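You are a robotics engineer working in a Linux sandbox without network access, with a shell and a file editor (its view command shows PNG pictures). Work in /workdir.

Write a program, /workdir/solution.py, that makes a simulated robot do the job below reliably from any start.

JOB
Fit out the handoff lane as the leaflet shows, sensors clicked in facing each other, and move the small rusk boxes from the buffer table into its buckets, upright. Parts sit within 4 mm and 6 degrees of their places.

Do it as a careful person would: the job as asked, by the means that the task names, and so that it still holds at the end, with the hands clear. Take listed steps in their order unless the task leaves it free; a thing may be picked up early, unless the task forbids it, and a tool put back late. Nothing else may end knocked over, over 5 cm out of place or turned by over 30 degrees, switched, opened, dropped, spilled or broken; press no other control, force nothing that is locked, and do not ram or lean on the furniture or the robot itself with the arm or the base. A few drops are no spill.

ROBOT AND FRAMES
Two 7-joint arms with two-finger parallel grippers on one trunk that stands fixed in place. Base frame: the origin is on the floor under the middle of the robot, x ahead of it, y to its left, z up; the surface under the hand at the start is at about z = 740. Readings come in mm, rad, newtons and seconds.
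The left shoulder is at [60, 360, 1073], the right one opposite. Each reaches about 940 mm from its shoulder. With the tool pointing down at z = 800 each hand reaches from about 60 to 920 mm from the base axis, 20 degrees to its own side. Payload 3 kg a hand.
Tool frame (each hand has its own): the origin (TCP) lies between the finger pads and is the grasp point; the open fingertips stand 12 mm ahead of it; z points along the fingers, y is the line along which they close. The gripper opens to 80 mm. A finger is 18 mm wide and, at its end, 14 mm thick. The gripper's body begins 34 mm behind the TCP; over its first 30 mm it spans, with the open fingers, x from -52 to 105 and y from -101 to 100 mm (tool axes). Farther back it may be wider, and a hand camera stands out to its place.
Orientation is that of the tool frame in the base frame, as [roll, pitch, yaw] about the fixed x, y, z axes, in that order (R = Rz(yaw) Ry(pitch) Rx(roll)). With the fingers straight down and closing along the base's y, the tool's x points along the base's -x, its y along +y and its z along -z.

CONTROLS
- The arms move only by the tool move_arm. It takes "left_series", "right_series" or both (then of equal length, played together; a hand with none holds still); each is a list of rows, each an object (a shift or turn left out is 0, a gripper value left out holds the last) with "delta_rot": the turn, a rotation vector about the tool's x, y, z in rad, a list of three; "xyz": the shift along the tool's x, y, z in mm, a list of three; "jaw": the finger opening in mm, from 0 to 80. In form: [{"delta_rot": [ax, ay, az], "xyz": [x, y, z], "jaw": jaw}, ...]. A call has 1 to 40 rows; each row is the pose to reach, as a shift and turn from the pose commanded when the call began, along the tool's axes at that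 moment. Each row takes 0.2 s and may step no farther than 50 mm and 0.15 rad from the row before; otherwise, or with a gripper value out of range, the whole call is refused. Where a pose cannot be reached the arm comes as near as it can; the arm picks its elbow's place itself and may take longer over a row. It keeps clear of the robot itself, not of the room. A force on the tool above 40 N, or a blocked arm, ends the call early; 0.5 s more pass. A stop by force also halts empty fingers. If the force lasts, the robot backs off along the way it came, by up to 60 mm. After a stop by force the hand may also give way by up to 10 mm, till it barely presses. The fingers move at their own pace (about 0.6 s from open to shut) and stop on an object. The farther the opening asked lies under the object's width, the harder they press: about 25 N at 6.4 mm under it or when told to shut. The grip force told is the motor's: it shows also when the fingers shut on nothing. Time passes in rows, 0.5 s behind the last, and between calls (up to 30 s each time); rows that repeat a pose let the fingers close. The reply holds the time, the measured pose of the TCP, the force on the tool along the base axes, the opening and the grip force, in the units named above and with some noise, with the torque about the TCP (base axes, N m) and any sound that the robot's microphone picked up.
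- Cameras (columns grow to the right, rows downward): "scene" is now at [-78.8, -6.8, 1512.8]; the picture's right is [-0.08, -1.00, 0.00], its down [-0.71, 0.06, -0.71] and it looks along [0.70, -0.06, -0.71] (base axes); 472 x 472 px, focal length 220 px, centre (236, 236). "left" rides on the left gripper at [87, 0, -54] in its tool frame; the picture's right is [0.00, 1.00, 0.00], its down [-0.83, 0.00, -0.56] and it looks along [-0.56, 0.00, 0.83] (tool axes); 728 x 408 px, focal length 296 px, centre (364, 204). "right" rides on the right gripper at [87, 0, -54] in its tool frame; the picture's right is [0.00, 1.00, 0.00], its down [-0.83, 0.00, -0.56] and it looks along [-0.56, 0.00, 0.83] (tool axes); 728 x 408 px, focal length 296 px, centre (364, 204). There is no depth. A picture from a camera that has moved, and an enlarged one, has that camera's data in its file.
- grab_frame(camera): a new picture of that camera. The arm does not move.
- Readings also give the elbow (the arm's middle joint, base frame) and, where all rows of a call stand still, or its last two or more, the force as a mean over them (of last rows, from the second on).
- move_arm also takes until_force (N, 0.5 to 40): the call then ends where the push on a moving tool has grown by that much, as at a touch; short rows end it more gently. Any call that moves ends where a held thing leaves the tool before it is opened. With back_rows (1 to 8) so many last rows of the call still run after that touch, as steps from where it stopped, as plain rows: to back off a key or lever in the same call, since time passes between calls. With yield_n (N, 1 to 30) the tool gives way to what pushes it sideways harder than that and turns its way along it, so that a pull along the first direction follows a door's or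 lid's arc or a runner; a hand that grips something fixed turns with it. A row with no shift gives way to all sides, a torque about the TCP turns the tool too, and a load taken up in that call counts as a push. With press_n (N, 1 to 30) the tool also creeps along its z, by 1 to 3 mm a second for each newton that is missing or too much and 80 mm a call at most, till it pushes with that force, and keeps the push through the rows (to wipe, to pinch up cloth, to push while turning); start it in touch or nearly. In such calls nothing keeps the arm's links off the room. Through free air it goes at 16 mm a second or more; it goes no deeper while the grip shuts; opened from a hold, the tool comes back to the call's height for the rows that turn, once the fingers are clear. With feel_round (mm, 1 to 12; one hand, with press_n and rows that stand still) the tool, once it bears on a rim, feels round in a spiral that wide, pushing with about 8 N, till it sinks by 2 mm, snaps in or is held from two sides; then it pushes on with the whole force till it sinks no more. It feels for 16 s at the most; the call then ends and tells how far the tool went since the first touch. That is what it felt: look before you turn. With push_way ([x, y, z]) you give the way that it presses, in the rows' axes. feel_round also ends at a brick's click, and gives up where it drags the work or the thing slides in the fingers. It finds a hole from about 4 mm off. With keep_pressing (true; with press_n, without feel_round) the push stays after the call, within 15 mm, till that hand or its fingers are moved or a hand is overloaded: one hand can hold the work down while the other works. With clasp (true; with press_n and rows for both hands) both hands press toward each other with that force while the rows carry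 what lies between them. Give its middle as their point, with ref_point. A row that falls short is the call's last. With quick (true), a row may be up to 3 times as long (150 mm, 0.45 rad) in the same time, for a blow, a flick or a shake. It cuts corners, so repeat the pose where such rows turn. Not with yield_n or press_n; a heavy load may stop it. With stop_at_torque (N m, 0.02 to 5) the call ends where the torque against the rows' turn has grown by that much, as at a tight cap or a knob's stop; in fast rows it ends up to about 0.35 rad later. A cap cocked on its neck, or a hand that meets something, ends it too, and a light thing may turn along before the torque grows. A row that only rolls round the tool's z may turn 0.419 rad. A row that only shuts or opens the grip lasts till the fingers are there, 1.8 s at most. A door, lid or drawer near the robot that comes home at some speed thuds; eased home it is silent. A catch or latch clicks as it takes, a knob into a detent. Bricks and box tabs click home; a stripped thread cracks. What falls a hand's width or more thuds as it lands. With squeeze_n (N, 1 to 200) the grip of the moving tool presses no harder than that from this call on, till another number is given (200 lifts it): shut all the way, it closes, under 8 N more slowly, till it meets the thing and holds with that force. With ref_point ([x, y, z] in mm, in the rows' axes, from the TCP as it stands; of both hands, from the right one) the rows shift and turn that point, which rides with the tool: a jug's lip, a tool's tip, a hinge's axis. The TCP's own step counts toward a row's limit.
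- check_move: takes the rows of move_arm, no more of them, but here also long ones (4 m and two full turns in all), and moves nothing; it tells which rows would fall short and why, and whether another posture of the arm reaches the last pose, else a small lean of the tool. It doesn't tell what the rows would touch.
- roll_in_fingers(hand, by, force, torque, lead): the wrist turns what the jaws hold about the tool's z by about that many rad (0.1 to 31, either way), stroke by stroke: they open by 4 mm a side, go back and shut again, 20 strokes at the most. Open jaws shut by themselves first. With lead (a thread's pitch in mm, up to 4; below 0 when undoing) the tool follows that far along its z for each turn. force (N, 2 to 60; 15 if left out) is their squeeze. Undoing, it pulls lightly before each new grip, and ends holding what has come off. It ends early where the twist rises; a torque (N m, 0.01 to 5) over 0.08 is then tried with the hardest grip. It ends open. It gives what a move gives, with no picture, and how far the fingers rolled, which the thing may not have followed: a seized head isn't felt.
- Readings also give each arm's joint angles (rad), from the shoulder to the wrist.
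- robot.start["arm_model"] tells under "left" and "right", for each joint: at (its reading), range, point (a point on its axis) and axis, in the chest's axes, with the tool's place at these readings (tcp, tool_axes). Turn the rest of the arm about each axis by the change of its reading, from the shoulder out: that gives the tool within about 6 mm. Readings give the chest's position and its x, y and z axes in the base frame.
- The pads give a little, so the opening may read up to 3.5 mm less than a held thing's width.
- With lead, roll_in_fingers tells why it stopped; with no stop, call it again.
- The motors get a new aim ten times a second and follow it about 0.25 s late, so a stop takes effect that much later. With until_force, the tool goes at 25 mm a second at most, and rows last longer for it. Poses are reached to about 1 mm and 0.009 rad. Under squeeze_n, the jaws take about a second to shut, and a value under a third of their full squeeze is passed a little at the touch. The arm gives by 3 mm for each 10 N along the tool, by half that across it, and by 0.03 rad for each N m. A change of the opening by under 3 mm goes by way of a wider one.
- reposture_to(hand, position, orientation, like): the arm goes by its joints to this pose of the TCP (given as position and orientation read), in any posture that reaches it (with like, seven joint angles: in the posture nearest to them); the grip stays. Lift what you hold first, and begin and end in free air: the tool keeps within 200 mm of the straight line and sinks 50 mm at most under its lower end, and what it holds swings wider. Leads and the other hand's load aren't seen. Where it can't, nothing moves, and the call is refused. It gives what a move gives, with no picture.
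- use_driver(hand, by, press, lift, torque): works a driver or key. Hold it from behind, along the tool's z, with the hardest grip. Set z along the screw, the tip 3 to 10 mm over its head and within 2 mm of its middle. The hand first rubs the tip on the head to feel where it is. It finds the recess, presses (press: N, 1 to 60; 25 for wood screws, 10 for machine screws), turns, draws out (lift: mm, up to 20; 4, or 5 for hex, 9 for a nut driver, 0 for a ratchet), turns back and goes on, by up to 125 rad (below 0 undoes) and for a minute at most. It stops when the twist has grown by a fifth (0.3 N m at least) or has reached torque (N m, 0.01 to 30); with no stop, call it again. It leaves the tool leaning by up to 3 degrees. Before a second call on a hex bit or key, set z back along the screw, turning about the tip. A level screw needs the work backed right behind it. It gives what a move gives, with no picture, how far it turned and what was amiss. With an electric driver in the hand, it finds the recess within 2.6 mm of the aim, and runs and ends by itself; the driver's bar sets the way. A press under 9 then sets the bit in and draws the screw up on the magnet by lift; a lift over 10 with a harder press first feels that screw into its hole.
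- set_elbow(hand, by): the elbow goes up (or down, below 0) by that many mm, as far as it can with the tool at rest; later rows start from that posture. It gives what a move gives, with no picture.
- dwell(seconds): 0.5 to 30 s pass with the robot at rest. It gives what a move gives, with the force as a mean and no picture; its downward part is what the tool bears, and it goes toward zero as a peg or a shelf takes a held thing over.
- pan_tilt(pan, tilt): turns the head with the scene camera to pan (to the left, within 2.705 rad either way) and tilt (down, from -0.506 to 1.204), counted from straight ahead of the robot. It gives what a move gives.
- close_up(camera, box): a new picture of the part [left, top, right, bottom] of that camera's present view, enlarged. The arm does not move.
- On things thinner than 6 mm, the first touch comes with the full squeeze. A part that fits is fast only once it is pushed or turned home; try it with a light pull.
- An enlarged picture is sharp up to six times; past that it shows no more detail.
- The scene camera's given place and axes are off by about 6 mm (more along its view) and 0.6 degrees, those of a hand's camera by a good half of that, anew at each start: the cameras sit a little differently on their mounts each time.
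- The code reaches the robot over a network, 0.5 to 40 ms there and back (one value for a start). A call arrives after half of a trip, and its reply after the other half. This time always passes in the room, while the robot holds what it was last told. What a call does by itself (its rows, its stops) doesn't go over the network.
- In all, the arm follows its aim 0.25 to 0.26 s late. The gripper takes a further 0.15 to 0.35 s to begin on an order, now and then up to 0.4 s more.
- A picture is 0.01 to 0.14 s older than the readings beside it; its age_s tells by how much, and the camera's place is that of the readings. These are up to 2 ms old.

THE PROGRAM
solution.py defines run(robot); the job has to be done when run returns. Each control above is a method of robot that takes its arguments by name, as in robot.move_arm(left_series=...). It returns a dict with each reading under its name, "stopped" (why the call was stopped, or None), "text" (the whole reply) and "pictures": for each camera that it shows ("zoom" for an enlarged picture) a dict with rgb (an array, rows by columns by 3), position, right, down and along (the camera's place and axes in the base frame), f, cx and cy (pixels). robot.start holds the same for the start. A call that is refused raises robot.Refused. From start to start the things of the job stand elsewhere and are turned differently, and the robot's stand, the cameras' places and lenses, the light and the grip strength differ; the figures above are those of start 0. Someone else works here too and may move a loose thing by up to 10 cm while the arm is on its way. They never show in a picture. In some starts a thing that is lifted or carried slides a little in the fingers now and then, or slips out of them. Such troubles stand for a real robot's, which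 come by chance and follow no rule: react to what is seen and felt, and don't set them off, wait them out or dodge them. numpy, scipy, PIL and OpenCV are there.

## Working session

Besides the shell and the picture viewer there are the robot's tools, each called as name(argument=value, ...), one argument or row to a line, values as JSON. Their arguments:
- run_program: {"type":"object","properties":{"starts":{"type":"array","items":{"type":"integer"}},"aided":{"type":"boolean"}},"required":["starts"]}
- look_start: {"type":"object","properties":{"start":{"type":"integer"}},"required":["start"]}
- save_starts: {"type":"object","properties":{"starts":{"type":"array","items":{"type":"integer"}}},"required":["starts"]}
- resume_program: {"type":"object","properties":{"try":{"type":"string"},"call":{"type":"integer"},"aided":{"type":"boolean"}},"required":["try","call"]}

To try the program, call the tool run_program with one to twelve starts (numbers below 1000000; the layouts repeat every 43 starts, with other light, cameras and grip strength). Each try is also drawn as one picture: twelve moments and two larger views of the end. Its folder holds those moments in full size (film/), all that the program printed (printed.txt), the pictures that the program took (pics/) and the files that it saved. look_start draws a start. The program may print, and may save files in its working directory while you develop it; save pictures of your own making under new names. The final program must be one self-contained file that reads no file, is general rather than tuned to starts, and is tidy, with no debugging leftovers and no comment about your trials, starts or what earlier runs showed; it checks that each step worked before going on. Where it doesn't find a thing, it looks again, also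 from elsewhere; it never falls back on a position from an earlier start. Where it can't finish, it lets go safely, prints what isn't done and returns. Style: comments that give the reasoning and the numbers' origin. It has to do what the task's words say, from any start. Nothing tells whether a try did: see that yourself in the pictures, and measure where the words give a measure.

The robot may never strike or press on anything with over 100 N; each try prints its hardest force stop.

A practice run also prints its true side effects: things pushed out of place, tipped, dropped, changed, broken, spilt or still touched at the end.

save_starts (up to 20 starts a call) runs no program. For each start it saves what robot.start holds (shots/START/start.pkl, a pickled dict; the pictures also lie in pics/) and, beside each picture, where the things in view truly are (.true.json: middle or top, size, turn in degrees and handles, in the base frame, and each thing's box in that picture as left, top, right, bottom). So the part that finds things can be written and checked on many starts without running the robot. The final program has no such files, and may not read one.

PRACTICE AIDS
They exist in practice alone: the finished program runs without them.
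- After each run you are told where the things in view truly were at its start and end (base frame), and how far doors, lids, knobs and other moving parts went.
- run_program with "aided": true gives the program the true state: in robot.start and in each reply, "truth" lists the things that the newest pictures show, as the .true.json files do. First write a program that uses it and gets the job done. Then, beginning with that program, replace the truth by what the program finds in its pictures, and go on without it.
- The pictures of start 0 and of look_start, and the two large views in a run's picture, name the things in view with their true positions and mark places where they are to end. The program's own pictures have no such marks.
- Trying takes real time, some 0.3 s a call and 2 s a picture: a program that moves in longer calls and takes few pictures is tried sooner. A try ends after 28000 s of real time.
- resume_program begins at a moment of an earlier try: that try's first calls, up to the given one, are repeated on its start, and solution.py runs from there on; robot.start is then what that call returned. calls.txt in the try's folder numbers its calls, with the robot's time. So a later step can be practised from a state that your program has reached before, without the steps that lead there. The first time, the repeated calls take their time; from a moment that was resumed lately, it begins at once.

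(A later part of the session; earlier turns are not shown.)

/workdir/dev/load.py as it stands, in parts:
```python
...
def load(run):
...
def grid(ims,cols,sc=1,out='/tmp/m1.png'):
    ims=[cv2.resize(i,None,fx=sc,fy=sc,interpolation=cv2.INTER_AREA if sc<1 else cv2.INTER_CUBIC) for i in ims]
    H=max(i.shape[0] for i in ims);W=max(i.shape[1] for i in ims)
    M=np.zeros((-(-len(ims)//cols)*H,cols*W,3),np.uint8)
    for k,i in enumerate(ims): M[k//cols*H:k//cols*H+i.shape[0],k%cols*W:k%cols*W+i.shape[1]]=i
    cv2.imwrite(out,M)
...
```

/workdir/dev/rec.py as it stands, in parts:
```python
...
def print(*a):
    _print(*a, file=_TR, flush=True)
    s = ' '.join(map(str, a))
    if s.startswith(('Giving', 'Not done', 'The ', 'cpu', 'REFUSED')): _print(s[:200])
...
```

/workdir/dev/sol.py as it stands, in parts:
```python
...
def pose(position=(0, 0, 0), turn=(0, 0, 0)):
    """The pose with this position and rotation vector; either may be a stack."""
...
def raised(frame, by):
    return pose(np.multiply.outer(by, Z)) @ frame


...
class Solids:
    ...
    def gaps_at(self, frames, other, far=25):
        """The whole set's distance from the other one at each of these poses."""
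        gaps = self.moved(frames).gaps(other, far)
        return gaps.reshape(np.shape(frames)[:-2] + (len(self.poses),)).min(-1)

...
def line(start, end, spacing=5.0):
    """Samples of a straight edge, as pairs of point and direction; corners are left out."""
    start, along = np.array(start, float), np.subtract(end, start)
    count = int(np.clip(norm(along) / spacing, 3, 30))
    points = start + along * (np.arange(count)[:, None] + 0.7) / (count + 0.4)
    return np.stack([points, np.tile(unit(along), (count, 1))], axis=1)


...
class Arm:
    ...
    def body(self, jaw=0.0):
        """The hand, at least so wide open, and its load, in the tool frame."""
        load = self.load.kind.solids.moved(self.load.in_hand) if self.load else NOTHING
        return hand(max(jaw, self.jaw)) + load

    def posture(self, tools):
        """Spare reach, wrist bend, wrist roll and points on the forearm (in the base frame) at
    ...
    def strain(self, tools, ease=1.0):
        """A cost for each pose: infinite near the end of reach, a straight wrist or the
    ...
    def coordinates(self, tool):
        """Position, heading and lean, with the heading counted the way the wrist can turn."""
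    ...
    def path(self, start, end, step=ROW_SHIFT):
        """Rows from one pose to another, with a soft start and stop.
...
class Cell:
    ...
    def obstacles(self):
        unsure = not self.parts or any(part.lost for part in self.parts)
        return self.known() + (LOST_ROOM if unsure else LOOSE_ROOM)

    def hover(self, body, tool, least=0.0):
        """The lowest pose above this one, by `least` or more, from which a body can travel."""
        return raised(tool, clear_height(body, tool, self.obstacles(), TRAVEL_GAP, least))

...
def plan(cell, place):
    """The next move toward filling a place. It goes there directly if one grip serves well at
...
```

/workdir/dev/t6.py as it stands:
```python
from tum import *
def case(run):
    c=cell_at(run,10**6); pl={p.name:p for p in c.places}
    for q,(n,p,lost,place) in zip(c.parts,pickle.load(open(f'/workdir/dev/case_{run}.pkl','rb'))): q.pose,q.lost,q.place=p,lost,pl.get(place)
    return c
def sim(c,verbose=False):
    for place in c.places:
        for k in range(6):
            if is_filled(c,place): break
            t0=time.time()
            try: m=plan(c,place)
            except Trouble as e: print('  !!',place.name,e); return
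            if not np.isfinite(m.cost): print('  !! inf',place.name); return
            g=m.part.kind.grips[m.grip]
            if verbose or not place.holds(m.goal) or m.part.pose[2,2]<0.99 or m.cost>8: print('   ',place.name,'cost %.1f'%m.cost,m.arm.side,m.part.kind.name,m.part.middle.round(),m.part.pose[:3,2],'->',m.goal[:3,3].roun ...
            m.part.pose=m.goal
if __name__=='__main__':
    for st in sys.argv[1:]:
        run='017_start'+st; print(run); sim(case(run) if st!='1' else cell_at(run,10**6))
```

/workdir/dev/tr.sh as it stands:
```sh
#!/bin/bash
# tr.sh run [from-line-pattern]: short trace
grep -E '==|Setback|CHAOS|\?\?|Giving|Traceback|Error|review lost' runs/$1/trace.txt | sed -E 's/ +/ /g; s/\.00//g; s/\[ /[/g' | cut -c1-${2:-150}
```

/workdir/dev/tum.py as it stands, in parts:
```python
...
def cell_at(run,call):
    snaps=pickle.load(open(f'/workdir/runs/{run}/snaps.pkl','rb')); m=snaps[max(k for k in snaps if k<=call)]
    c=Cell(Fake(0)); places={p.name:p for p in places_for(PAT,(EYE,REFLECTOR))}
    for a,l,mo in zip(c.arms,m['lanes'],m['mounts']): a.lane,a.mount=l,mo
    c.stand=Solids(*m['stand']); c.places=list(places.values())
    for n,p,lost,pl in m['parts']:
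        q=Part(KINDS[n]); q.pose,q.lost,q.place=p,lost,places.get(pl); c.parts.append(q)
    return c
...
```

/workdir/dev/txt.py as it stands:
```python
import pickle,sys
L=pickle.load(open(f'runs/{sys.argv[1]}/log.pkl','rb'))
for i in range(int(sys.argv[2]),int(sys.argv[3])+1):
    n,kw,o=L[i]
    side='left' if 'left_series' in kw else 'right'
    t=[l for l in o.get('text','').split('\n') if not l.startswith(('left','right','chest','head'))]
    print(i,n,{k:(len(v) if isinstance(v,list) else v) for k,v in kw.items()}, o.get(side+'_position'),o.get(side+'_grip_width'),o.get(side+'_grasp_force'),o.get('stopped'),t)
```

```bash
cd /workdir; for s in 43 46 48 49; do echo "#### $s"; dev/tr.sh 018_start$s 130 | awk '{k=$0; gsub(/^\[[0-9]+\] /,"",k); if(k!=p && k!=pp) print; pp=p; p=k}' | tail -n 16; done
```

```text
#### 43
[114] == bucket 2 right bucket from [175 -253 740] to [39 0 780] cost 1.6 w 4 lean 0 [-27 5 27]
[136] == bucket 3 right bucket from [-34 -287 773] to [-39 0 780] cost 1.6 w 4 lean 8 [-27 0 27]
[153] == bucket 4 right bucket from [-17 -265 740] to [-117 0 780] cost 1.9 w 4 lean 15 [27 -5 27]
[172] == left rail right rail from [-42 -388 740] to [0 87 814] cost 4.8 w 16 lean 8 [35 0 20]
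[180] CHAOS drop rail [-47 -41 865]
Setback: the rail has slipped out
[183] ?? search -4 75 ['rail']
 [198] ?? rail at [-13 -49 824] up [0 0 1]
[198] == left rail left rail from [-13 -49 814] to [0 87 814] cost 2.6 w 16 lean 0 [20 0 20]
Setback: the rail is not in the fingers as it was
[215] ?? search -290 69 ['rail']
 [230] ?? rail at [-288 70 750] up [-0 0 1]
[230] == left rail right rail from [-288 70 740] to [0 87 814] cost 3.1 w 16 lean 8 [0 0 23]
Setback: the right hand fell short
[248] ?? search -291 70 ['rail']
Giving up: row 1 steps farther than a row can; nothing moved
#### 46
[70] == bucket 1 right bucket from [-264 -114 740] to [117 0 780] cost 4.8 w 4 lean 15 [0 63 30]
[78] CHAOS drop bucket [-65 -61 893]
Setback: the bucket has slipped out
[81] ?? search -79 -38 ['bucket']
 [95] ?? bucket at [-210 -30 757] up [-0 0 1]
[95] == bucket 1 left bucket from [-137 -269 740] to [117 0 780] cost 4.9 w 4 lean 15 [0 -63 30]
[115] == bucket 2 left bucket from [-12 -148 739] to [39 0 780] cost 1.5 w 4 lean 0 [-27 0 27]
[135] == bucket 3 right bucket from [132 -251 740] to [-39 0 780] cost 1.6 w 4 lean 0 [-27 0 27]
[143] CHAOS drop bucket [98 -246 1007]
Setback: the bucket has slipped out
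[146] ?? search 58 -141 ['bucket']
 [160] ?? bucket at [116 -229 756] up [-0.01 -0 1]
[160] == bucket 3 right bucket from [116 -229 739] to [-39 0 780] cost 1.6 w 4 lean 0 [27 0 27]
[178] == bucket 4 right bucket from [-210 -30 740] to [-117 0 780] cost 1.8 w 4 lean 15 [27 0 27]
Setback: the right hand fell short
Giving up: too many setbacks
#### 48
 [196] ?? rail at [-7 -348 750] up [0 -0.01 1]
[196] == left rail right rail from [-7 -348 740] to [0 87 814] cost 4.2 w 16 lean 0 [35 0 20]
Setback: the rail has slid too far in the fingers
[222] ?? search -290 70 ['rail']
 [237] ?? rail at [-289 68 750] up [-0.01 0 1]
[237] == left rail right rail from [-289 68 740] to [0 87 814] cost 3.5 w 16 lean 15 [0 0 23]
[256] == right rail left rail from [-119 -147 741] to [0 -87 814] cost 4.5 w 16 lean 7 [-50 0 23]
[264] CHAOS drop rail [-157 -140 871]
Setback: the rail has slipped out
[267] ?? search -14 -94 ['rail']
 [282] ?? rail at [-96 -213 748] up [-0.15 0.99 0.01]
[282] == right rail right rail from [-94 -223 748] to [-290 60 870] cost 16.9 w 20 lean 23 [50 -11 10]
[300] == right rail left rail from [-291 59 870] to [0 -87 814] cost 5.3 w 16 lean 60 [0 0 17]
[321] == eye right eye from [96 -129 740] to [-117 122 807] cost 10.4 w 22 lean 68 [1 -15 51]
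Setback: no free way for the right hand
Giving up: too many setbacks
#### 49
[218] == left rail right rail from [-1 79 813] to [-283 227 870] cost 13.7 w 20 lean 43 [0 5 10]
[236] == left rail right rail from [-26 -465 740] to [0 87 814] cost 4.3 w 16 lean 8 [-50 0 23]
[243] CHAOS drop rail [-76 -453 872]
Setback: the rail has slipped out
[246] ?? search -21 -338 ['rail']
 [261] ?? rail at [-27 -459 750] up [-0 -0.01 1]
[261] == left rail right rail from [-27 -459 740] to [0 87 814] cost 4.2 w 16 lean 7 [-50 0 23]
[279] == right rail left rail from [-282 227 870] to [0 -87 834] cost 5.2 w 16 lean 60 [0 0 3]
[298] == eye right eye from [-28 -537 740] to [-117 122 807] cost 2.5 w 22 lean 8 [1 0 51]
[306] CHAOS drop eye [-68 -235 906]
Setback: the eye has slipped out
[309] ?? search -79 -152 ['eye']
 [323] ?? eye at [-69 -213 775] up [-0 -0 1]
[323] == eye right eye from [-69 -213 740] to [-117 122 807] cost 1.2 w 30 lean 7 [0 0 47]
Setback: the right hand fell short
Giving up: too many setbacks
```

```bash
cd /workdir; f(){ sed -n "/^\[$2\] ==/,\$p" runs/018_start$1/trace.txt | sed -E 's/ +/ /g; s/\.00//g; s/\[ /[/g' | cut -c1-330 | head -$3; }; f 43 198 32; echo; f 46 178 12; echo; f 49 323 10; grep -c . runs/018_start46/trace.txt; python dev/txt.py 018_start46 184 187 | cut -c1-600
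```

```text
[198] == left rail left rail from [-13 -49 814] to [0 87 814] cost 2.6 w 16 lean 0 [20 0 20]
 [201] fit rail ev 0.86 [-0.33 0.13 -0.09] [0.01 0.28 -0.87]
 [201] fit eye ev 0.74 [-0.28 0.25 -0.26] [-0.86 -0.01 8.47]
 [201] fit reflector ev 0.77 [-0.02 -0.32 0.04] [0.08 0.17 2.07]
 [203] {'until_force': 5.0} err [-0.49 0.43 0.03] F [-0.90 0 0.60] jaw 34.1 
 [204] {} err [0 0 0.10] F [-0.10 -0.50 0.10] jaw 15.5 
 [205] {'until_force': 15.0} err [-0.10 0.30 -0.90] F [-1.10 0.50 -0.80] jaw 15.5 z 832.9
 [208] fit hand rail ev 0 [-0 0 0] [0 0 0]
 [208] fit hand rail ev 0 [-0 0 0] [0 0 0]
Setback: the rail is not in the fingers as it was
 [211] {'until_force': 5.0} err [1 -0.40 15.71] F [0.60 0.20 -0.50] jaw 15.5 ['stopped in row 28 (left hand): touch'] z 740.8
 [213] {'until_force': 15.0} err [-0.97 0.17 0] F [0.20 0.30 -0.70] jaw 33.4 
[215] ?? search -290 69 ['rail']
 [230] examined rail [-288 70 750] [-0 0 1]
 [230] ?? rail at [-288 70 750] up [-0 0 1]
[230] == left rail right rail from [-288 70 740] to [0 87 814] cost 3.1 w 16 lean 8 [0 0 23]
 [233] fit rail ev 0.80 [-0.76 0.03 0.10] [-0.15 0.11 0.31]
 [235] {'until_force': 5.0} err [-0.65 2.41 0.39] F [0.20 -0.40 -0.20] jaw 36.5 
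 [236] {} err [-0.10 -0.10 -0.10] F [0.20 1 0.80] jaw 15.4 
 [237] {'until_force': 15.0} err [-0 0.10 0] F [0.20 0.20 -1] jaw 15.4 z 759.8
 [239] {} err [-51.98 -3.86 -1.25] F [0 -0.10 -0.70] jaw 15.4 ['right hand out of reach, approached as far as the arm can: row 26 (row 26: joint 1 at its end (1 is at the shoulder); short by 4.0 mm and 0.07 rad)'] z 866.8
 [240] {} err [-48.38 -5.26 18.05] F [0.60 0.20 -0.70] jaw 15.4 ['right hand out of reach, approached as far as the arm can: row 2 (row 2: joint 1 at its end (1 is at the shoulder); short by 6.0 mm and 0.087 rad)'] z 866.1
Setback: the right hand fell short
 [244] {'until_force': 5.0} err [-0.30 0.20 14.45] F [-0.30 -0.50 -0.60] jaw 15.4 ['stopped in row 29 (right hand): touch'] z 739.4
 [246] {'until_force': 15.0} err [-0.33 0.13 -0.10] F [0.50 -0.30 0.30] jaw 35.4 
[248] ?? search -291 70 ['rail']
REFUSED move_arm row 1 steps farther than a row can; nothing moved
Giving up: row 1 steps farther than a row can; nothing moved
Not done: left rail, right rail, eye, reflector, right box of row 1, left box of row 1, middle box of row 1, right box of row 2, left box of row 2, middle box of row 2, right box of row 3, left box of row 3, middle box of row 3, right box of row 4, left box of row 4, middle box of row 4
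cpu 133 wall 1123

[178] == bucket 4 right bucket from [-210 -30 740] to [-117 0 780] cost 1.8 w 4 lean 15 [27 0 27]
 [180] fit bucket ev 0.71 [0.24 0.55 -0.15] [-0.24 -0.36 0.12]
 [182] {'until_force': 5.0} err [1.20 0.97 0.90] F [0.20 0.50 0.50] jaw 27.3 
 [183] {} err [0.10 0 -0.10] F [1.20 -0.10 0.10] jaw 3.3 
 [184] {'until_force': 15.0} err [-1.70 -1.60 -0.40] F [0.30 -0.20 -1.60] jaw 3.3 z 759.5
 [186] {} err [-38.48 -10.15 2.66] F [1 0.20 -2.40] jaw 3.3 ['right hand out of reach, approached as far as the arm can: row 3 (row 3: joint 1 at its end (1 is at the shoulder); short by 9.0 mm and 0.035 rad)'] z 840.7
 [187] {} err [-36.78 -9.95 21.66] F [-0.50 0.30 -0.90] jaw 3.3 ['right hand out of reach, approached as far as the arm can: row 1 (row 1: joint 1 at its end (1 is at the shoulder); short by 5.0 mm and 0.017 rad)'] z 839.7
Setback: the right hand fell short
 [188] {} err [127.29 -97.98 21.16] F [0.40 0.60 -1.90] jaw 3.3 ['right hand out of reach, approached as far as the arm can: row 1 (row 1: joint 1 at its end (1 is at the shoulder); short by 7.0 mm and 0.017 rad)'] z 839.2
Setback: the right hand fell short
 [189] {} err [125.99 -96.88 20.46] F [-0.20 0.30 -0.50] jaw 3.3 ['right hand out of reach, approached as far as the arm can: row 1 (row 1: joint 1 at its end (1 is at the shoulder); short by 9.0 mm and 0.035 rad)'] z 838.5
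Setback: the right hand fell short

[323] == eye right eye from [-69 -213 740] to [-117 122 807] cost 1.2 w 30 lean 7 [0 0 47]
 [325] fit eye ev 0.83 [-0.13 0.13 0.20] [-0.36 0.10 -4.15]
 [327] {'until_force': 5.0} err [1.30 0.05 -0.70] F [-0.10 0.20 -0.20] jaw 54.1 
 [328] {} err [0.20 0.10 0.30] F [0.50 -0.30 0.20] jaw 29.4 
 [329] {'until_force': 15.0} err [-0.10 -0.30 0.40] F [0.60 0.20 -1] jaw 29.4 z 760.7
 [331] {} err [10.96 -75.63 0.03] F [-0.10 -0.30 -0.50] jaw 29.4 ['right hand out of reach, approached as far as the arm can: row 11 (row 11: joint 1 at its end (1 is at the shoulder); short by 21.0 mm and 0.087 rad)'] z 855.0
 [332] {} err [10.86 -75.73 20.23] F [-0.50 0.80 0] jaw 29.4 ['right hand out of reach, approached as far as the arm can: row 1 (row 1: joint 1 at its end (1 is at the shoulder); short by 8.0 mm and 0.035 rad)'] z 855.2
Setback: the right hand fell short
 [333] {} err [181.85 -172.22 -0.40] F [-0.90 1.30 0.10] jaw 29.4 ['right hand out of reach, approached as far as the arm can: row 1 (row 1: joint 1 at its end (1 is at the shoulder); short by 10.0 mm and 0.017 rad)'] z 854.8
 [334] {} err [178.45 -170.92 35.83] F [-0.50 0.20 -0.30] jaw 29.4 ['right hand out of reach, approached as far as the arm can: row 1 (row 1: joint 1 at its end (1 is at the shoulder); short by 8.0 mm and 0.0 rad)'] z 853.8
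121
184 move_arm {'right_series': 4, 'until_force': 15.0} [428.8, 27.4, 787.2] 3.3 31.1 None ['time: 396.7']
185 move_arm {'right_series': 4} [428.9, 26.6, 865.1] 3.3 31.0 None ['time: 398.1']
186 move_arm {'right_series': 5} [483.7, 41.4, 868.4] 3.3 30.6 None ['time: 399.4']
187 move_arm {'right_series': 6} [485.4, 41.6, 867.4] 3.3 31.1 None ['time: 400.1']
```

```bash
cd /workdir; python - <<'E'
import pickle,numpy as np
np.set_printoptions(suppress=True,precision=2,linewidth=200)
L=pickle.load(open('runs/018_start49/log.pkl','rb'))
m=L[0][2]['arm_model']
for s in m:
    print(s); 
    for k in m[s]: print('  ',k,np.array(m[s][k]).round(3).tolist())
for run,a,b in(('49',296,333),('46',160,188)):
  L=pickle.load(open(f'runs/018_start{run}/log.pkl','rb'))
  for i in range(a,b):
    n,kw,o=L[i]
    if 'right_series' in kw: print(i,len(kw['right_series']),np.round(o['right_position']),np.array(o['right_orientation']),np.array(o['right_joint angles']),np.round(o['right_elbow']))
E
grep -c "joint . at its end" runs/018*/trace.txt
```

```text
left
   at [0.004, -0.19, 0.005, 2.275, 0.001, 1.057, 0.009]
   range [[-2.862, 2.862], [-1.728, 1.728], [-2.862, 2.862], [0.105, 3.037], [-2.862, 2.862], [-0.576, 3.124], [-3.648, 2.077]]
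   point [[60.0, 360.0, 0.0], [60.0, 360.0, 0.0], [0.5, 360.3, 310.3], [81.5, 359.5, 325.9], [456.4, 356.0, 208.8], [456.4, 356.0, 208.8], [544.4, 355.2, 101.8]]
   axis [[0.0, 0.0, -1.0], [0.004, 1.0, 0.0], [0.188, -0.001, -0.982], [0.01, 1.0, 0.001], [-0.871, 0.008, 0.492], [0.009, 1.0, 0.0], [0.0, 0.0, 1.0]]
runs/018_start43/trace.txt:2
runs/018_start44/trace.txt:0
runs/018_start45/trace.txt:0
runs/018_start46/trace.txt:27
runs/018_start47/trace.txt:7
runs/018_start48/trace.txt:0
runs/018_start49/trace.txt:29
runs/018_start50/trace.txt:0
runs/018_start51/trace.txt:0
runs/018_start52/trace.txt:0
runs/018_start53/trace.txt:25
runs/018_start54/trace.txt:20Traceback (most recent call last):
  File "<stdin>", line 7, in <module>
numpy._core._exceptions._UFuncOutputCastingError: Cannot cast ufunc 'multiply' output from dtype('float64') to dtype('bool') with casting rule 'same_kind'
```

```bash
cd /workdir; python - <<'E'
import pickle,numpy as np
np.set_printoptions(suppress=True,precision=2,linewidth=200)
L=pickle.load(open('runs/018_start49/log.pkl','rb'))
m=L[0][2]['arm_model']
for s in ['right']:
    print(s); 
    for k in m[s]: print('  ',k,np.array(m[s][k],float).round(3).tolist())
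for run,a,b in(('49',290,333),('46',160,188)):
  L=pickle.load(open(f'runs/018_start{run}/log.pkl','rb'))
  for i in range(a,b):
    n,kw,o=L[i]
    if 'right_series' in kw and 'until_force' not in kw and len(kw['right_series'])>4: print(i,len(kw['right_series']),np.round(o['right_position']),np.array(o['right_orientation']),np.array(o['right_joint angles']),np.round(o['right_elbow']))
E
```

```text
right
   at [0.226, -0.017, 0.1, 2.214, 0.002, 0.944, 0.324]
   range [[-2.862, 2.862], [-1.728, 1.728], [-2.862, 2.862], [0.105, 3.037], [-2.862, 2.862], [-0.576, 3.124], [-3.648, 2.077]]
   point [[60.0, -360.0, 0.0], [60.0, -360.0, 0.0], [54.8, -361.2, 316.0], [133.0, -334.8, 317.3], [473.5, -220.0, 158.9], [473.5, -220.0, 158.9], [556.9, -191.9, 51.9]]
   axis [[0.0, 0.0, 1.0], [-0.224, 0.975, 0.0], [-0.016, -0.004, 1.0], [-0.32, 0.947, -0.002], [0.768, 0.258, -0.587], [-0.319, 0.948, -0.0], [0.0, -0.0, -1.0]]
   slides [0.0, 0.0, 0.0, 0.0, 0.0, 0.0, 0.0]
   tcp [556.9, -191.9, -48.1]
   tool_axes [[-1.0, -0.0, -0.0], [-0.0, 1.0, -0.0], [0.0, -0.0, -1.0]]
300 11 [ 639. -537.  847.] [ 3.14 -0.13 -3.1 ] [ 2.05 -0.79 -2.24  1.86 -0.77  1.03  0.14] [ 241. -560. 1258.]
306 5 [ 638. -535.  906.] [-3.14 -0.13 -3.1 ] [ 2.   -0.69 -2.17  1.86 -0.68  1.1   0.1 ] [ 220. -546. 1288.]
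307 15 [ 584. -152.  908.] [ 3.14 -0.12 -1.29] [ 2.38 -0.79 -1.86  2.08 -1.02  1.11 -0.8 ] [ 290. -470. 1278.]
310 23 [ 628. -160.  976.] [-3.14 -0.59  2.92] [ 2.71 -0.86 -2.15  1.42 -0.3   1.67  0.79] [ 331. -412. 1244.]
312 12 [ 549. -120.  976.] [ 3.14 -0.1   2.43] [ 2.44 -0.31 -1.97  2.16 -0.25  0.91  1.33] [ 208. -384. 1364.]
314 10 [ 579. -123.  978.] [-3.14 -0.2   1.82] [ 2.5  -0.33 -2.08  2.12 -0.12  0.83  1.8 ] [ 216. -384. 1361.]
316 17 [ 540. -165.  975.] [ 3.14 -0.1  -2.86] [ 2.2  -0.38 -1.76  2.2  -0.42  1.01  0.41] [ 202. -419. 1360.]
318 13 [ 580. -182.  979.] [-3.14 -0.2  -1.75] [ 2.3  -0.59 -1.78  2.04 -0.78  1.24 -0.5 ] [ 245. -449. 1322.]
320 21 [ 579. -196.  906.] [-3.14 -0.1   2.34] [ 2.48 -0.43 -2.18  2.19 -0.38  0.79  1.34] [ 239. -414. 1341.]
322 16 [ 579. -229.  906.] [ 3.14 -0.09 -2.35] [ 2.27 -0.59 -1.96  2.16 -0.74  0.97 -0.04] [ 247. -468. 1318.]
324 11 [ 596. -213.  843.] [ 3.14 -0.13  3.13] [ 2.51 -0.68 -2.23  2.07 -0.67  0.88  0.71] [ 291. -446. 1286.]
330 5 [ 597. -213.  900.] [-3.14 -0.13  3.12] [ 2.39 -0.62 -2.07  2.06 -0.61  0.99  0.69] [ 267. -454. 1306.]
331 14 [559.  48. 902.] [-3.14 -0.13 -1.93] [ 2.86 -1.41 -1.61  1.64 -1.39  1.65  0.13] [ 383. -370. 1121.]
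332 7 [558.  48. 902.] [ 3.14 -0.13 -1.93] [ 2.86 -1.41 -1.61  1.64 -1.39  1.65  0.13] [ 383. -370. 1121.]
161 13 [ 753. -186.  830.] [-3.13  0.   -1.3 ] [ 2.55 -1.47 -1.75  1.42 -1.45  1.4  -1.03] [ 367. -469. 1088.]
167 7 [ 754. -179. 1003.] [-3.14  0.   -1.3 ] [ 2.59 -1.22 -1.65  1.32 -1.21  1.58 -1.08] [ 356. -445. 1178.]
168 9 [ 600.   47. 1002.] [-3.14 -0.   -1.56] [ 2.83 -1.17 -1.63  1.54 -1.17  1.53 -0.36] [ 365. -370. 1191.]
169 8 [600.  50. 846.] [ 3.14  0.01 -1.57] [ 2.86 -1.34 -1.81  1.6  -1.33  1.33 -0.31] [ 381. -368. 1126.]
179 8 [428.  30. 831.] [-3.13 -0.27 -1.83] [ 2.82 -1.34 -1.73  1.98 -1.35  1.59  0.29] [ 382. -380. 1132.]
186 5 [484.  41. 868.] [-3.14 -0.26 -1.68] [ 2.86 -1.47 -1.6   1.81 -1.46  1.78  0.06] [ 386. -367. 1106.]
187 6 [485.  42. 867.] [-3.14 -0.26 -1.68] [ 2.86 -1.47 -1.6   1.8  -1.47  1.78  0.06] [ 384. -369. 1103.]
```

```bash
cd /workdir; python - <<'E'
import pickle,numpy as np,cv2
im=np.full((12*110,1500,3),255,np.uint8)
for k,run in enumerate(range(43,55)):
  L=pickle.load(open(f'runs/018_start{run}/log.pkl','rb'))
  for si,(s,col) in enumerate((('left',(255,0,0)),('right',(0,0,255)))):
    P=np.array([(i*1.5,k*110+55-o[s+'_joint angles'][2]*18) for i,(n,kw,o) in enumerate(L) if s+'_joint angles' in o]).astype(np.int32)
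    cv2.polylines(im,[P],False,col,1,cv2.LINE_AA)
  cv2.line(im,(0,k*110+55),(1500,k*110+55),(190,190,190)); cv2.line(im,(0,k*110),(1500,k*110),(0,0,0)); cv2.putText(im,str(run),(1450,k*110+20),0,.6,(0,0,0))
cv2.imwrite('/tmp/m1.png',im)
np.set_printoptions(suppress=True,precision=2,linewidth=200)
L=pickle.load(open(f'runs/018_start46/log.pkl','rb'))
for i in range(0,100):
    n,kw,o=L[i]
    if 'right_series' in kw and 'until_force' not in kw and len(kw['right_series'])>4: print(i,len(kw['right_series']),np.round(o['right_position']),np.array(o['right_orientation']),np.array(o['right_joint angles']),np.round(o['right_elbow']))
E
```

```text
1 14 [ 429. -494. 1064.] [ 3.14  0.   -3.14] [ 0.02 -0.5  -0.34  2.56 -0.18  1.06 -0.2 ] [ -22. -390. 1389.]
24 18 [619.  65. 969.] [ 3.14 -0.29  3.14] [0.53 0.76 0.11 1.18 0.1  1.45 0.6 ] [ 294. -212. 1248.]
26 6 [560.  48. 917.] [ 3.14 -0.3  -3.13] [0.53 0.6  0.13 1.58 0.12 1.21 0.58] [ 267. -224. 1287.]
30 9 [505. 171. 905.] [-3.13  0.3  -3.14] [ 0.96  0.56 -0.06  1.78 -0.35  0.65  1.18] [ 201. -170. 1299.]
33 9 [508. -53. 905.] [3.14 0.31 2.64] [ 0.9   0.21 -0.26  2.32 -0.45  0.53  1.53] [ 167. -260. 1362.]
36 11 [541. -66. 923.] [-3.14 -0.1   2.19] [ 0.7   0.26 -0.17  2.15  0.2   0.77  1.34] [ 190. -268. 1360.]
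39 23 [548. -82. 924.] [-3.14 -0.09 -1.64] [ 0.5   0.26  0.04  2.12 -0.12  0.81 -0.87] [ 201. -281. 1360.]
42 10 [544. 164. 923.] [-3.14 -0.09 -1.65] [ 0.74  0.71  0.13  1.4  -0.16  1.12 -0.58] [ 251. -170. 1259.]
45 19 [ 814. -350. 1040.] [-3.14  0.3  -3.14] [ 0.24  0.53 -0.28  1.51  0.18  0.81 -0.09] [ 286. -329. 1307.]
48 9 [ 731. -178.  984.] [-3.14 -0.29 -3.14] [ 0.35  0.77 -0.18  1.11  0.18  1.56  0.18] [ 327. -278. 1243.]
50 10 [ 752. -430.  977.] [ 3.14 -0.3   3.14] [ 0.06  0.8  -0.24  1.09  0.13  1.57 -0.16] [ 344. -365. 1233.]
52 11 [ 473. -421.  982.] [ 3.14 -0.3   3.14] [ 0.2  -0.11 -0.33  2.39 -0.07  1.15 -0.08] [ 108. -376. 1394.]
54 12 [454. -99. 982.] [ 3.14 -0.3   3.14] [0.5  0.03 0.03 2.23 0.17 1.14 0.44] [ 140. -313. 1385.]
56 14 [ 711. -423.  910.] [ 3.14 -0.09  2.33] [ 0.15  0.56 -0.3   1.72  0.27  0.97  0.53] [ 294. -346. 1298.]
58 16 [ 712. -459.  905.] [ 3.14 -0.1  -2.34] [-0.06  0.56 -0.09  1.71 -0.04  0.94 -0.91] [ 295. -379. 1297.]
60 16 [ 693. -269.  909.] [-3.14 -0.09  2.34] [ 0.32  0.5  -0.22  1.81  0.22  0.92  0.79] [ 274. -310. 1312.]
62 16 [ 693. -304.  909.] [ 3.14 -0.1  -2.34] [ 0.14  0.49 -0.05  1.81 -0.05  0.92 -0.67] [ 277. -334. 1315.]
64 12 [ 430. -492. 1060.] [-3.14  0.   -3.14] [-0.1  -0.48 -0.22  2.57 -0.12  1.04 -0.24] [ -15. -369. 1390.]
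72 33 [371.  -6. 835.] [-3.14  0.26  0.48] [ 1.07  0.32 -0.23  2.31  0.23  0.78 -2.97] [ 163. -217. 1349.]
78 5 [372.  -8. 892.] [-3.14  0.26  0.48] [ 1.04  0.18 -0.23  2.31  0.16  0.91 -2.92] [ 143. -249. 1369.]
79 19 [644. -10. 892.] [ 3.14  0.26 -1.93] [ 1.02  0.62 -0.55  1.81  0.76  0.71 -1.2 ] [ 223. -178. 1290.]
82 22 [628.  -0. 976.] [ 3.14 -0.59  2.83] [ 0.84  0.91 -0.71  1.08  0.85  1.84  0.52] [ 294. -181. 1217.]
84 12 [552.  46. 974.] [ 3.14 -0.1   2.34] [ 1.54  0.63 -1.03  1.78  0.7   1.13  1.05] [ 138. -140. 1304.]
86 38 [613.  27. 980.] [-3.14 -0.2   0.49] [ 0.87  0.4  -0.27  1.84  0.12  0.72 -3.09] [ 205. -229. 1333.]
88 31 [539.   2. 975.] [-3.14 -0.09 -2.94] [ 1.44  0.45 -0.89  1.89  0.43  1.09  0.16] [ 149. -182. 1332.]
90 13 [577. -16. 979.] [ 3.14 -0.2  -1.85] [ 1.26  0.51 -0.75  1.74  0.22  1.18 -0.84] [ 177. -178. 1318.]
92 21 [437.  37. 887.] [-3.14 -0.1   2.34] [ 1.75  0.49 -0.97  2.19  0.73  0.8   1.09] [  93. -165. 1331.]
94 16 [437.   5. 887.] [-3.14 -0.09 -2.35] [ 1.55  0.36 -0.78  2.23  0.36  0.78 -0.28] [ 122. -194. 1347.]
96 16 [ 430. -490. 1062.] [-3.14 -0.01 -3.14] [ 0.73 -0.82 -0.94  2.52 -0.67  1.27  0.22] [ -45. -541. 1325.]
```

View /tmp/m1.png

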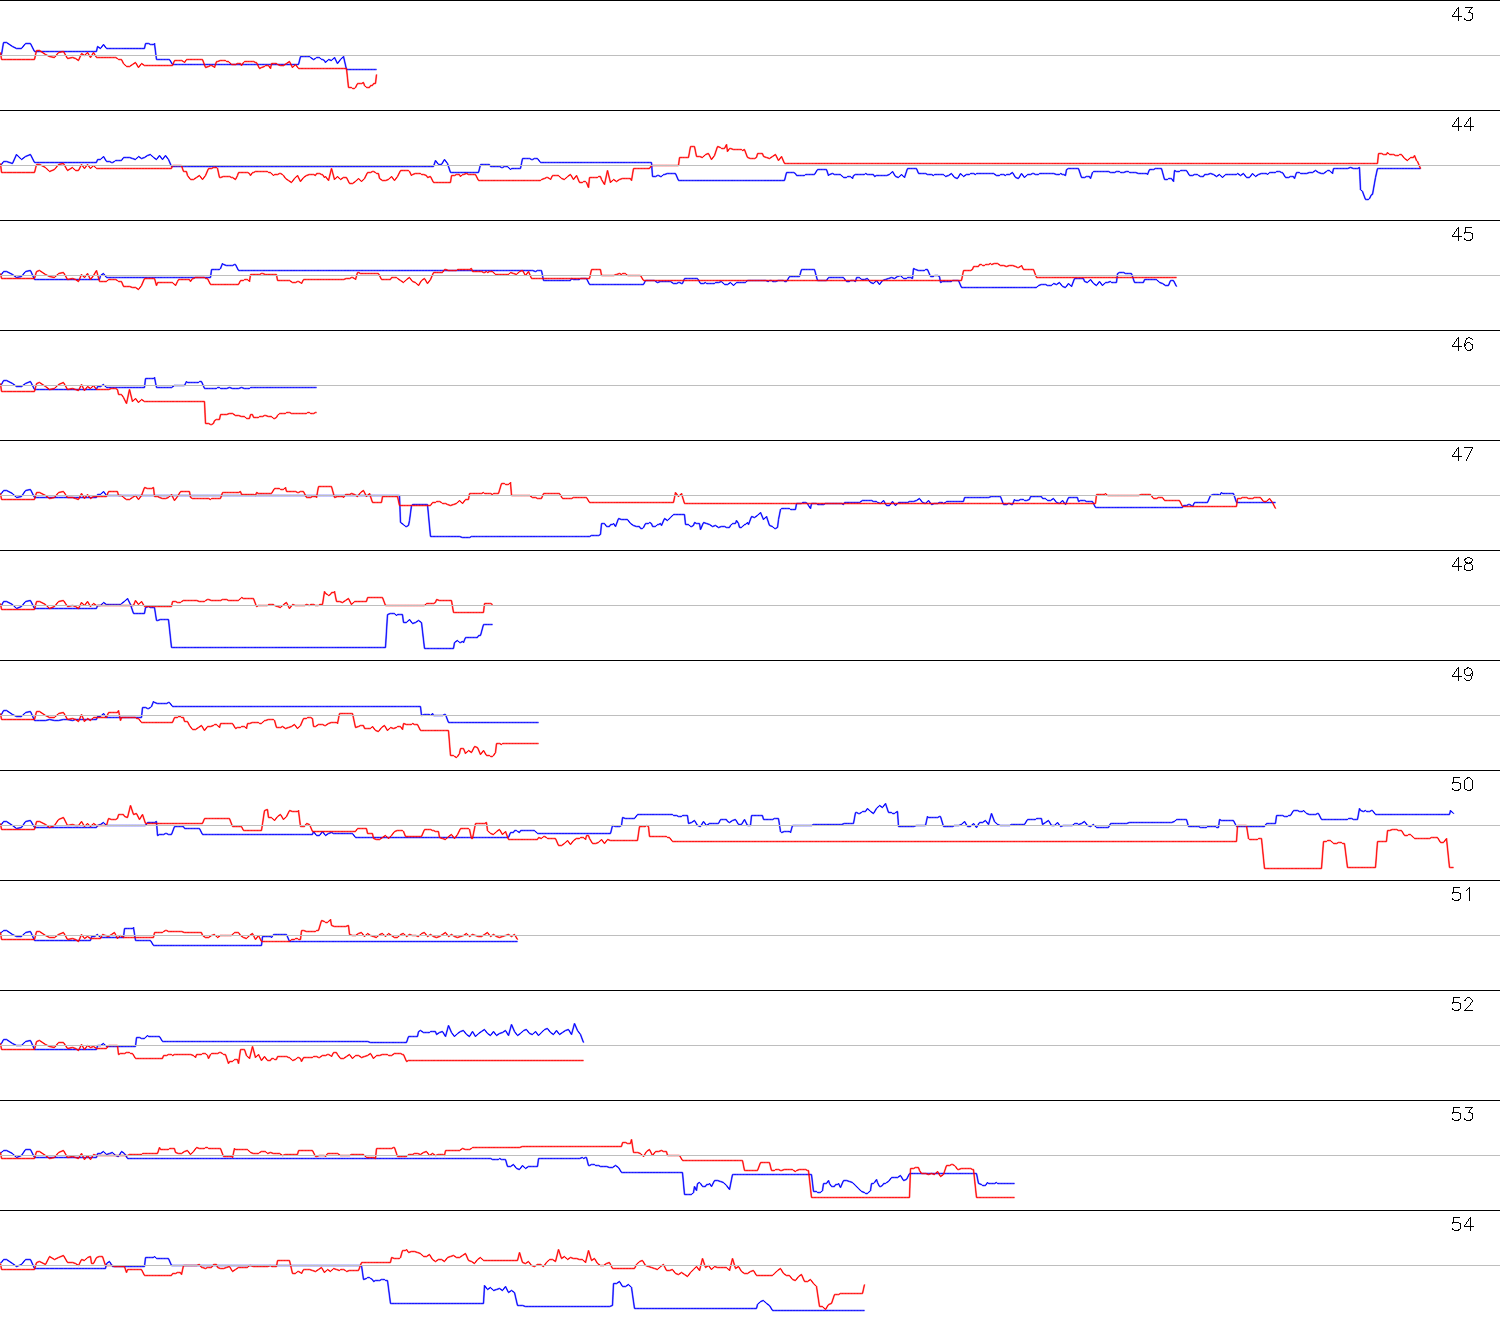

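```bash
cd /workdir; for s in 51 52 53 54; do echo "#### $s"; dev/tr.sh 018_start$s 130 | awk '{k=$0; gsub(/^ *\[[0-9]+\] /,"",k); if(!(k in seen) || k ~ /CHAOS/) print; seen[k]=1}' | tail -n 17; done; f(){ sed -n "/^\[$2\] ==/,\$p" runs/018_start$1/trace.txt | sed -E 's/ +/ /g; s/\.00//g; s/\[ /[/g' | cut -c1-230 | head -$3; }; f 48 196 18
```

```text
#### 51
 [148] ?? bucket at [80 -149 790] up [0.91 0.39 0.16]
[148] == bucket 3 right bucket from [-57 -210 740] to [-39 0 780] cost 2.3 w 4 lean 15 [-27 0 27]
[155] CHAOS drop bucket [-79 -170 892]
[158] ?? search -44 -40 ['bucket']
 [173] ?? bucket at [-48 -162 777] up [-0 -0.31 0.95]
[173] == bucket 3 left bucket from [-48 -157 762] to [-39 0 780] cost 2.0 w 4 lean 11 [27 -5 27]
[192] == bucket 4 right rail from [67 -391 740] to [-290 70 740] cost 4.1 w 16 lean 8 [-50 0 23]
[213] == bucket 4 right rail from [-291 71 740] to [-380 330 740] cost 3.2 w 16 lean 7 [0 0 23]
[231] == bucket 4 left bucket from [65 -157 788] to [-117 0 780] cost inf w 57 lean 111 [0 -68 6]
Setback: no grip takes the bucket to its place
[231] ?? search 80 -151 ['bucket']
 [246] ?? bucket at [80 -150 790] up [0.91 0.39 0.16]
[246] == bucket 4 left bucket from [65 -157 787] to [-117 0 780] cost inf w 57 lean 111 [0 -68 6]
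[246] ?? search 80 -150 ['bucket']
[274] == bucket 4 left bucket from [65 -156 787] to [-117 0 780] cost inf w 57 lean 80 [0 -68 6]
[302] == bucket 4 left bucket from [65 -156 787] to [-117 0 780] cost inf w 57 lean 111 [0 -68 6]
Giving up: too many setbacks
#### 52
[221] CHAOS drop eye [-51 -85 898]
Setback: the eye has slipped out
[224] ?? search -94 45 ['eye']
 [238] ?? eye LOST
[238] ?? search 50 40 ['eye']
 [252] ?? eye at [-32 4 806] up [-0.28 -0.96 0.01]
[252] == eye right blue box from [-109 216 780] to [-290 70 740] cost 0.3 w 40 lean 8 [0 0 61]
[270] == eye left yellow box from [-28 243 780] to [-290 220 740] cost 1.5 w 48 lean 22 [0 6 65]
[289] == eye left eye from [-22 38 806] to [-117 122 807] cost inf w 30 lean 91 [-13 0 19]
Setback: no grip takes the eye to its place
[289] ?? search -32 4 ['eye']
 [304] ?? eye at [-32 4 806] up [-0.28 -0.96 0]
 [318] ?? eye at [-32 4 807] up [-0.28 -0.96 0]
[318] == eye left eye from [-22 38 807] to [-117 122 807] cost inf w 30 lean 90 [-13 0 19]
 [346] ?? eye at [-32 4 806] up [-0.28 -0.96 -0]
[346] == eye left eye from [-22 38 806] to [-117 122 807] cost inf w 30 lean 90 [-13 0 19]
Giving up: too many setbacks
#### 53
[487] == left box of row 1 right yellow box from [-291 69 740] to [117 42 791] cost 1.6 w 40 lean 22 [5 0 69]
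[506] == middle box of row 1 right blue box from [-138 303 780] to [117 0 791] cost 6.4 w 40 lean 15 [-5 0 75]
[522] == right box of row 2 right blue box from [-124 228 780] to [39 -42 791] cost 0.3 w 40 lean 0 [0 0 65]
[540] == left box of row 2 left red box from [40 229 780] to [39 42 791] cost 0.5 w 40 lean 8 [0 0 65]
[558] ?? search -291 70 ['red box']
 [573] ?? red box at [-290 70 778] up [-0 0 1]
[573] == left box of row 2 left red box from [-41 325 780] to [39 42 791] cost 0.5 w 40 lean 8 [0 0 65]
[590] ?? search -290 220 ['red box']
 [605] ?? red box at [-291 220 778] up [-0 -0 1]
[605] == left box of row 2 right red box from [-291 220 740] to [39 42 791] cost 0.5 w 40 lean 0 [0 0 65]
[613] CHAOS drop red box [-34 80 967]
Setback: the red box has slipped out
[616] ?? search 21 50 ['red box']
 [630] ?? red box at [-37 0 821] up [0.01 -1 -0.01]
[630] == left box of row 2 right red box from [-37 38 821] to [-290 182 764] cost 13.3 w 75 lean 12 [10 10 38]
[650] == left box of row 2 left red box from [-114 389 780] to [39 42 791] cost 0.6 w 40 lean 7 [0 0 65]
Giving up: too many setbacks
#### 54
[267] CHAOS drop eye [-168 -4 886]
Setback: the eye has slipped out
[270] ?? search -202 14 ['eye']
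 [281] ?? eye LOST
[281] ?? search -230 -220 ['eye']
[291] ?? search 50 40 ['eye']
[301] ?? search -230 320 ['eye']
[311] ?? search 50 -220 ['eye']
[321] ?? search 50 320 ['eye']
[336] ?? search -106 173 ['eye']
[347] ?? search -230 -480 ['eye']
[357] ?? search 50 -480 ['eye']
Setback: no eye to be found
[377] ?? search -230 40 ['eye']
[463] ?? search -107 176 ['eye']
Setback: the right hand fell short
Giving up: too many setbacks
[196] == left rail right rail from [-7 -348 740] to [0 87 814] cost 4.2 w 16 lean 0 [35 0 20]
 [198] fit rail ev 0.82 [0.33 -0.16 -0.18] [-0.13 0.65 1.03]
 [200] {'until_force': 5.0} err [0.09 2.24 -0.49] F [0 -0.50 -0.80] jaw 32.5 
 [201] {} err [0.10 -0.10 0] F [0.20 -0.50 0.80] jaw 15.8 
 [202] {'until_force': 15.0} err [0.30 -0.30 1.50] F [0 -0.20 -0.70] jaw 15.7 z 761.3
 [205] fit hand rail ev 0.46 [0.94 0.67 0.04] [-0.12 7.63 15.80]
 [205] fit hand rail ev 0.48 [1 0.66 -1.20] [-0.02 -1.52 17.24]
 [208] trim 2 [0.41 0.16 0.02] [-3.19 2.07 2.51]
 [209] {'until_force': 10.0} err [0.20 1.20 18.12] F [-0.60 -0.60 -0.60] jaw 15.7 ['stopped in row 7 (right hand): touch'] z 831.1
 [210] {'press_n': 10.0, 'feel_round': 3} err [-2.20 -0.80 -10.50] F [1.20 1.10 -1.30] jaw 15.7 ['the right tool went since the first touch: [-2.1, -0.8, -10.2]', 'stopped in row 6 (right hand): it sank and bears again, or is held
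 [211] {'until_force': 20.0} err [0.10 0.50 -0] F [0.20 -0.10 -2] jaw 15.7 z 839.1
 [214] fit hand rail ev 0.54 [1.14 -0.14 -0.77] [-0.02 12.87 -5.18]
 [214] fit hand rail ev 0.61 [1.53 0.08 -6.79] [0.03 -90.44 -3.97]
Setback: the rail has slid too far in the fingers
 [218] {'until_force': 5.0} err [-0.20 0.70 21.58] F [-0.40 -0.50 0.50] jaw 15.7 ['stopped in row 27 (right hand): touch'] z 746.8
 [220] {'until_force': 15.0} err [-0.37 -0.83 0.40] F [0.90 -0.20 -0.20] jaw 29.6 
[222] ?? search -290 70 ['rail']
 [237] examined rail [-289 68 750] [-0.01 0 1]
```

```bash
cd /workdir; cat > dev/pick.py <<'E'
"""pick.py cols scale run:call ... : pictures, upright"""
from load import *
ims=[]
for a in sys.argv[3:]:
    run,calls=a.split(':'); log,E=load(run)
    for e in E:
        if str(e['call']) in calls.split(','):
            im=cv2.resize(cv2.imread(e['p']['file'])[::-1,::-1],(728,408)); cv2.putText(im,run[-2:]+':'+str(e['call']),(5,20),0,0.7,(0,255,255),2); ims.append(im)
grid(ims,int(sys.argv[1]),float(sys.argv[2]))
E
python - <<'E'
import sys; sys.path.insert(0,'dev')
from load import *
for r,a,b in (('51',232,246),('52',239,252),('54',268,282),('54',311,347),('43',200,210)):
    print(r,[e['call'] for e in load('018_start'+r)[1] if a<=e['call']<=b])
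E
python dev/pick.py 3 0.7 018_start51:233,235,237 018_start52:240,242,244 018_start54:272,273,274,275,276,277,278,279,280,281 018_start43:208; ls runs/018_start54/film
```

```text
51 [234, 236, 238, 240, 242, 244, 246]
52 [240, 242, 244, 246, 248, 250, 252]
54 [273, 275, 277, 279, 281]
54 [311, 313, 315, 317, 319, 321, 324, 326, 328, 330, 332, 334, 336, 338, 340, 342, 344, 347]
43 [201, 208]
00_0s.png
01_42s.png
02_101s.png
03_151s.png
04_220s.png
05_330s.png
06_549s.png
07_810s.png
08_1096s.png
09_1335s.png
10_1583s.png
11_1778s.png
```

View /tmp/m1.png

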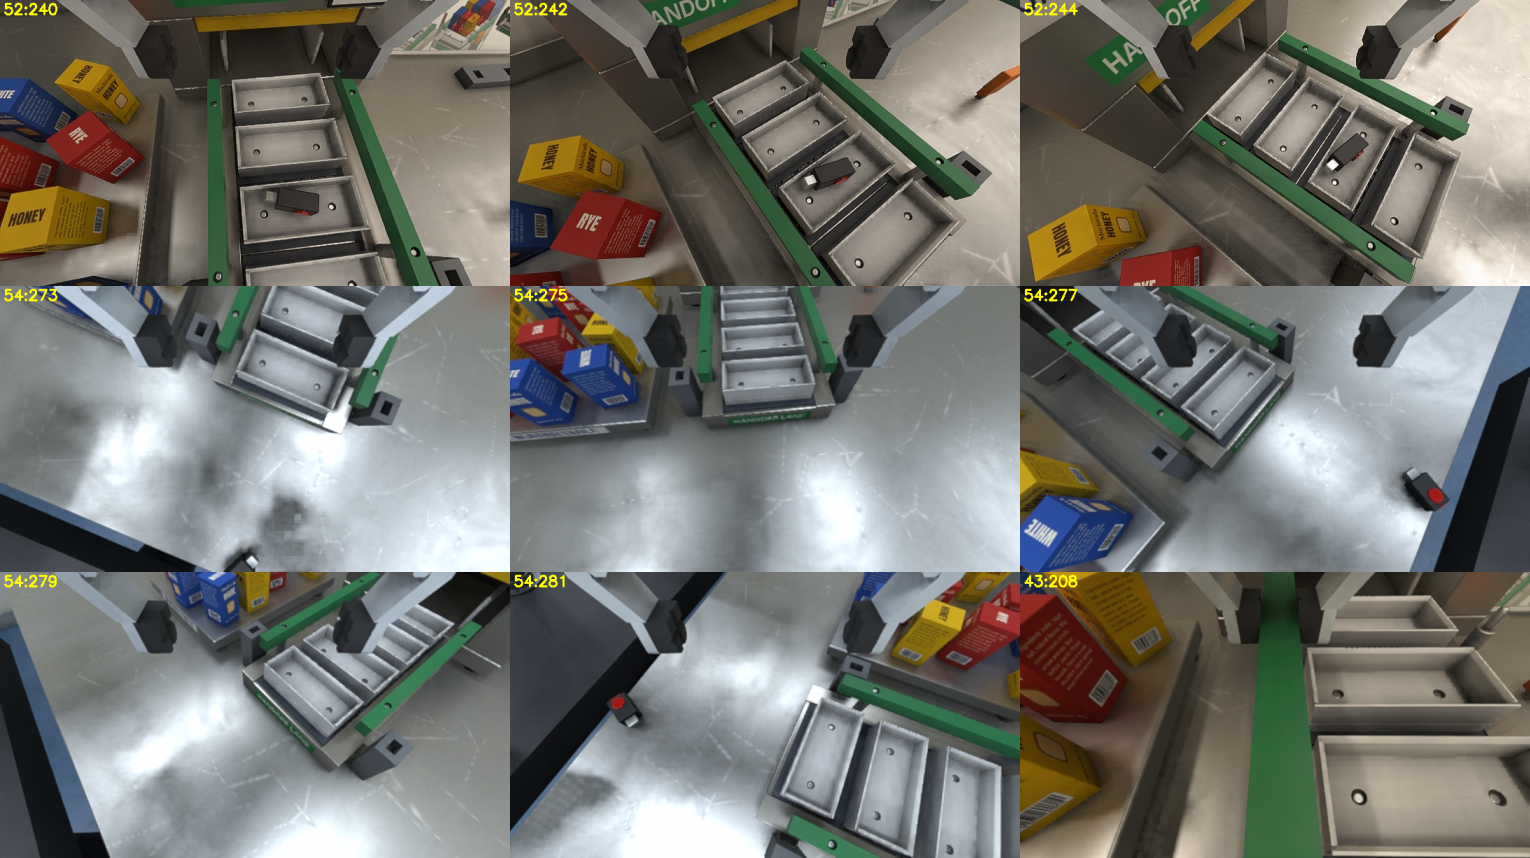

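```bash
cd /workdir; python dev/pick.py 3 0.6 018_start51:234,238,244; cd dev; cat > t10.py <<'E'
from t6 import *
run='018_start48'; c=cell_at(run,321); L=pickle.load(open(f'/workdir/runs/{run}/log.pkl','rb'))
place=c.places[6]; m=plan(c,place); arm=m.arm; print(m.cost,m.goal[:3,3])
arm.readings.update(L[327][2]); p=m.part; arm.load=p; p.in_hand=inv(p.kind.grips[m.grip]); print(arm.tool, arm.readings['right_joint angles'])
goal=c.hover(arm.body(),raised(m.goal,20)@inv(p.in_hand)); start=c.hover(arm.body(),arm.tool)
print(arm.coordinates(start),arm.coordinates(goal))
for t in (arm.tool,start,raised(start,50),raised(start,100),goal,raised(goal,50),pose((-216,0,0))@start,pose((-216,0,60))@start):
    print(t[:3,3],[np.round(a,2) for a in arm.posture(t)[:3]],arm.strain(t[None],.4),arm.body().gaps_at(t,c.obstacles()))
E
python t10.py
```

```text
10.39998282496051 [-117.  122.  807.]
[[   0.22    0.8     0.55   89.18]
 [   0.3    -0.6     0.74 -141.64]
 [   0.93   -0.     -0.38  792.32]
 [   0.      0.      0.      1.  ]] [0.22, 1.012, 0.07, 1.417, 2.033, 0.67, 0.648]
[  89.18 -141.64  868.32   -2.21   -0.      1.19] [-132.    121.25  886.      3.14    0.      1.18]
[  89.18 -141.64  792.32] [np.float64(80.18), np.float64(0.7), np.float64(-0.68)] [0.03] -61.635718451790694
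[  89.18 -141.64  868.32] [np.float64(97.18), np.float64(0.67), np.float64(-0.77)] [0.11] 14.364281548209306
[  89.18 -141.64  918.32] [np.float64(105.06), np.float64(0.65), np.float64(-0.85)] [0.18] 25.0
[  89.18 -141.64  968.32] [np.float64(110.33), np.float64(0.62), np.float64(-0.95)] [0.24] 25.0
[-132.    121.25  886.  ] [np.float64(128.67), np.float64(0.85), np.float64(0.79)] [0.04] 15.0
[-132.    121.25  936.  ] [np.float64(135.82), np.float64(0.84), np.float64(0.87)] [0.04] 25.0
[-126.82 -141.64  868.32] [np.float64(211.4), np.float64(0.0), np.float64(-0.33)] [inf] -2.633450121894086
[-126.82 -141.64  928.32] [np.float64(202.69), np.float64(0.0), np.float64(-0.44)] [inf] 25.0
```

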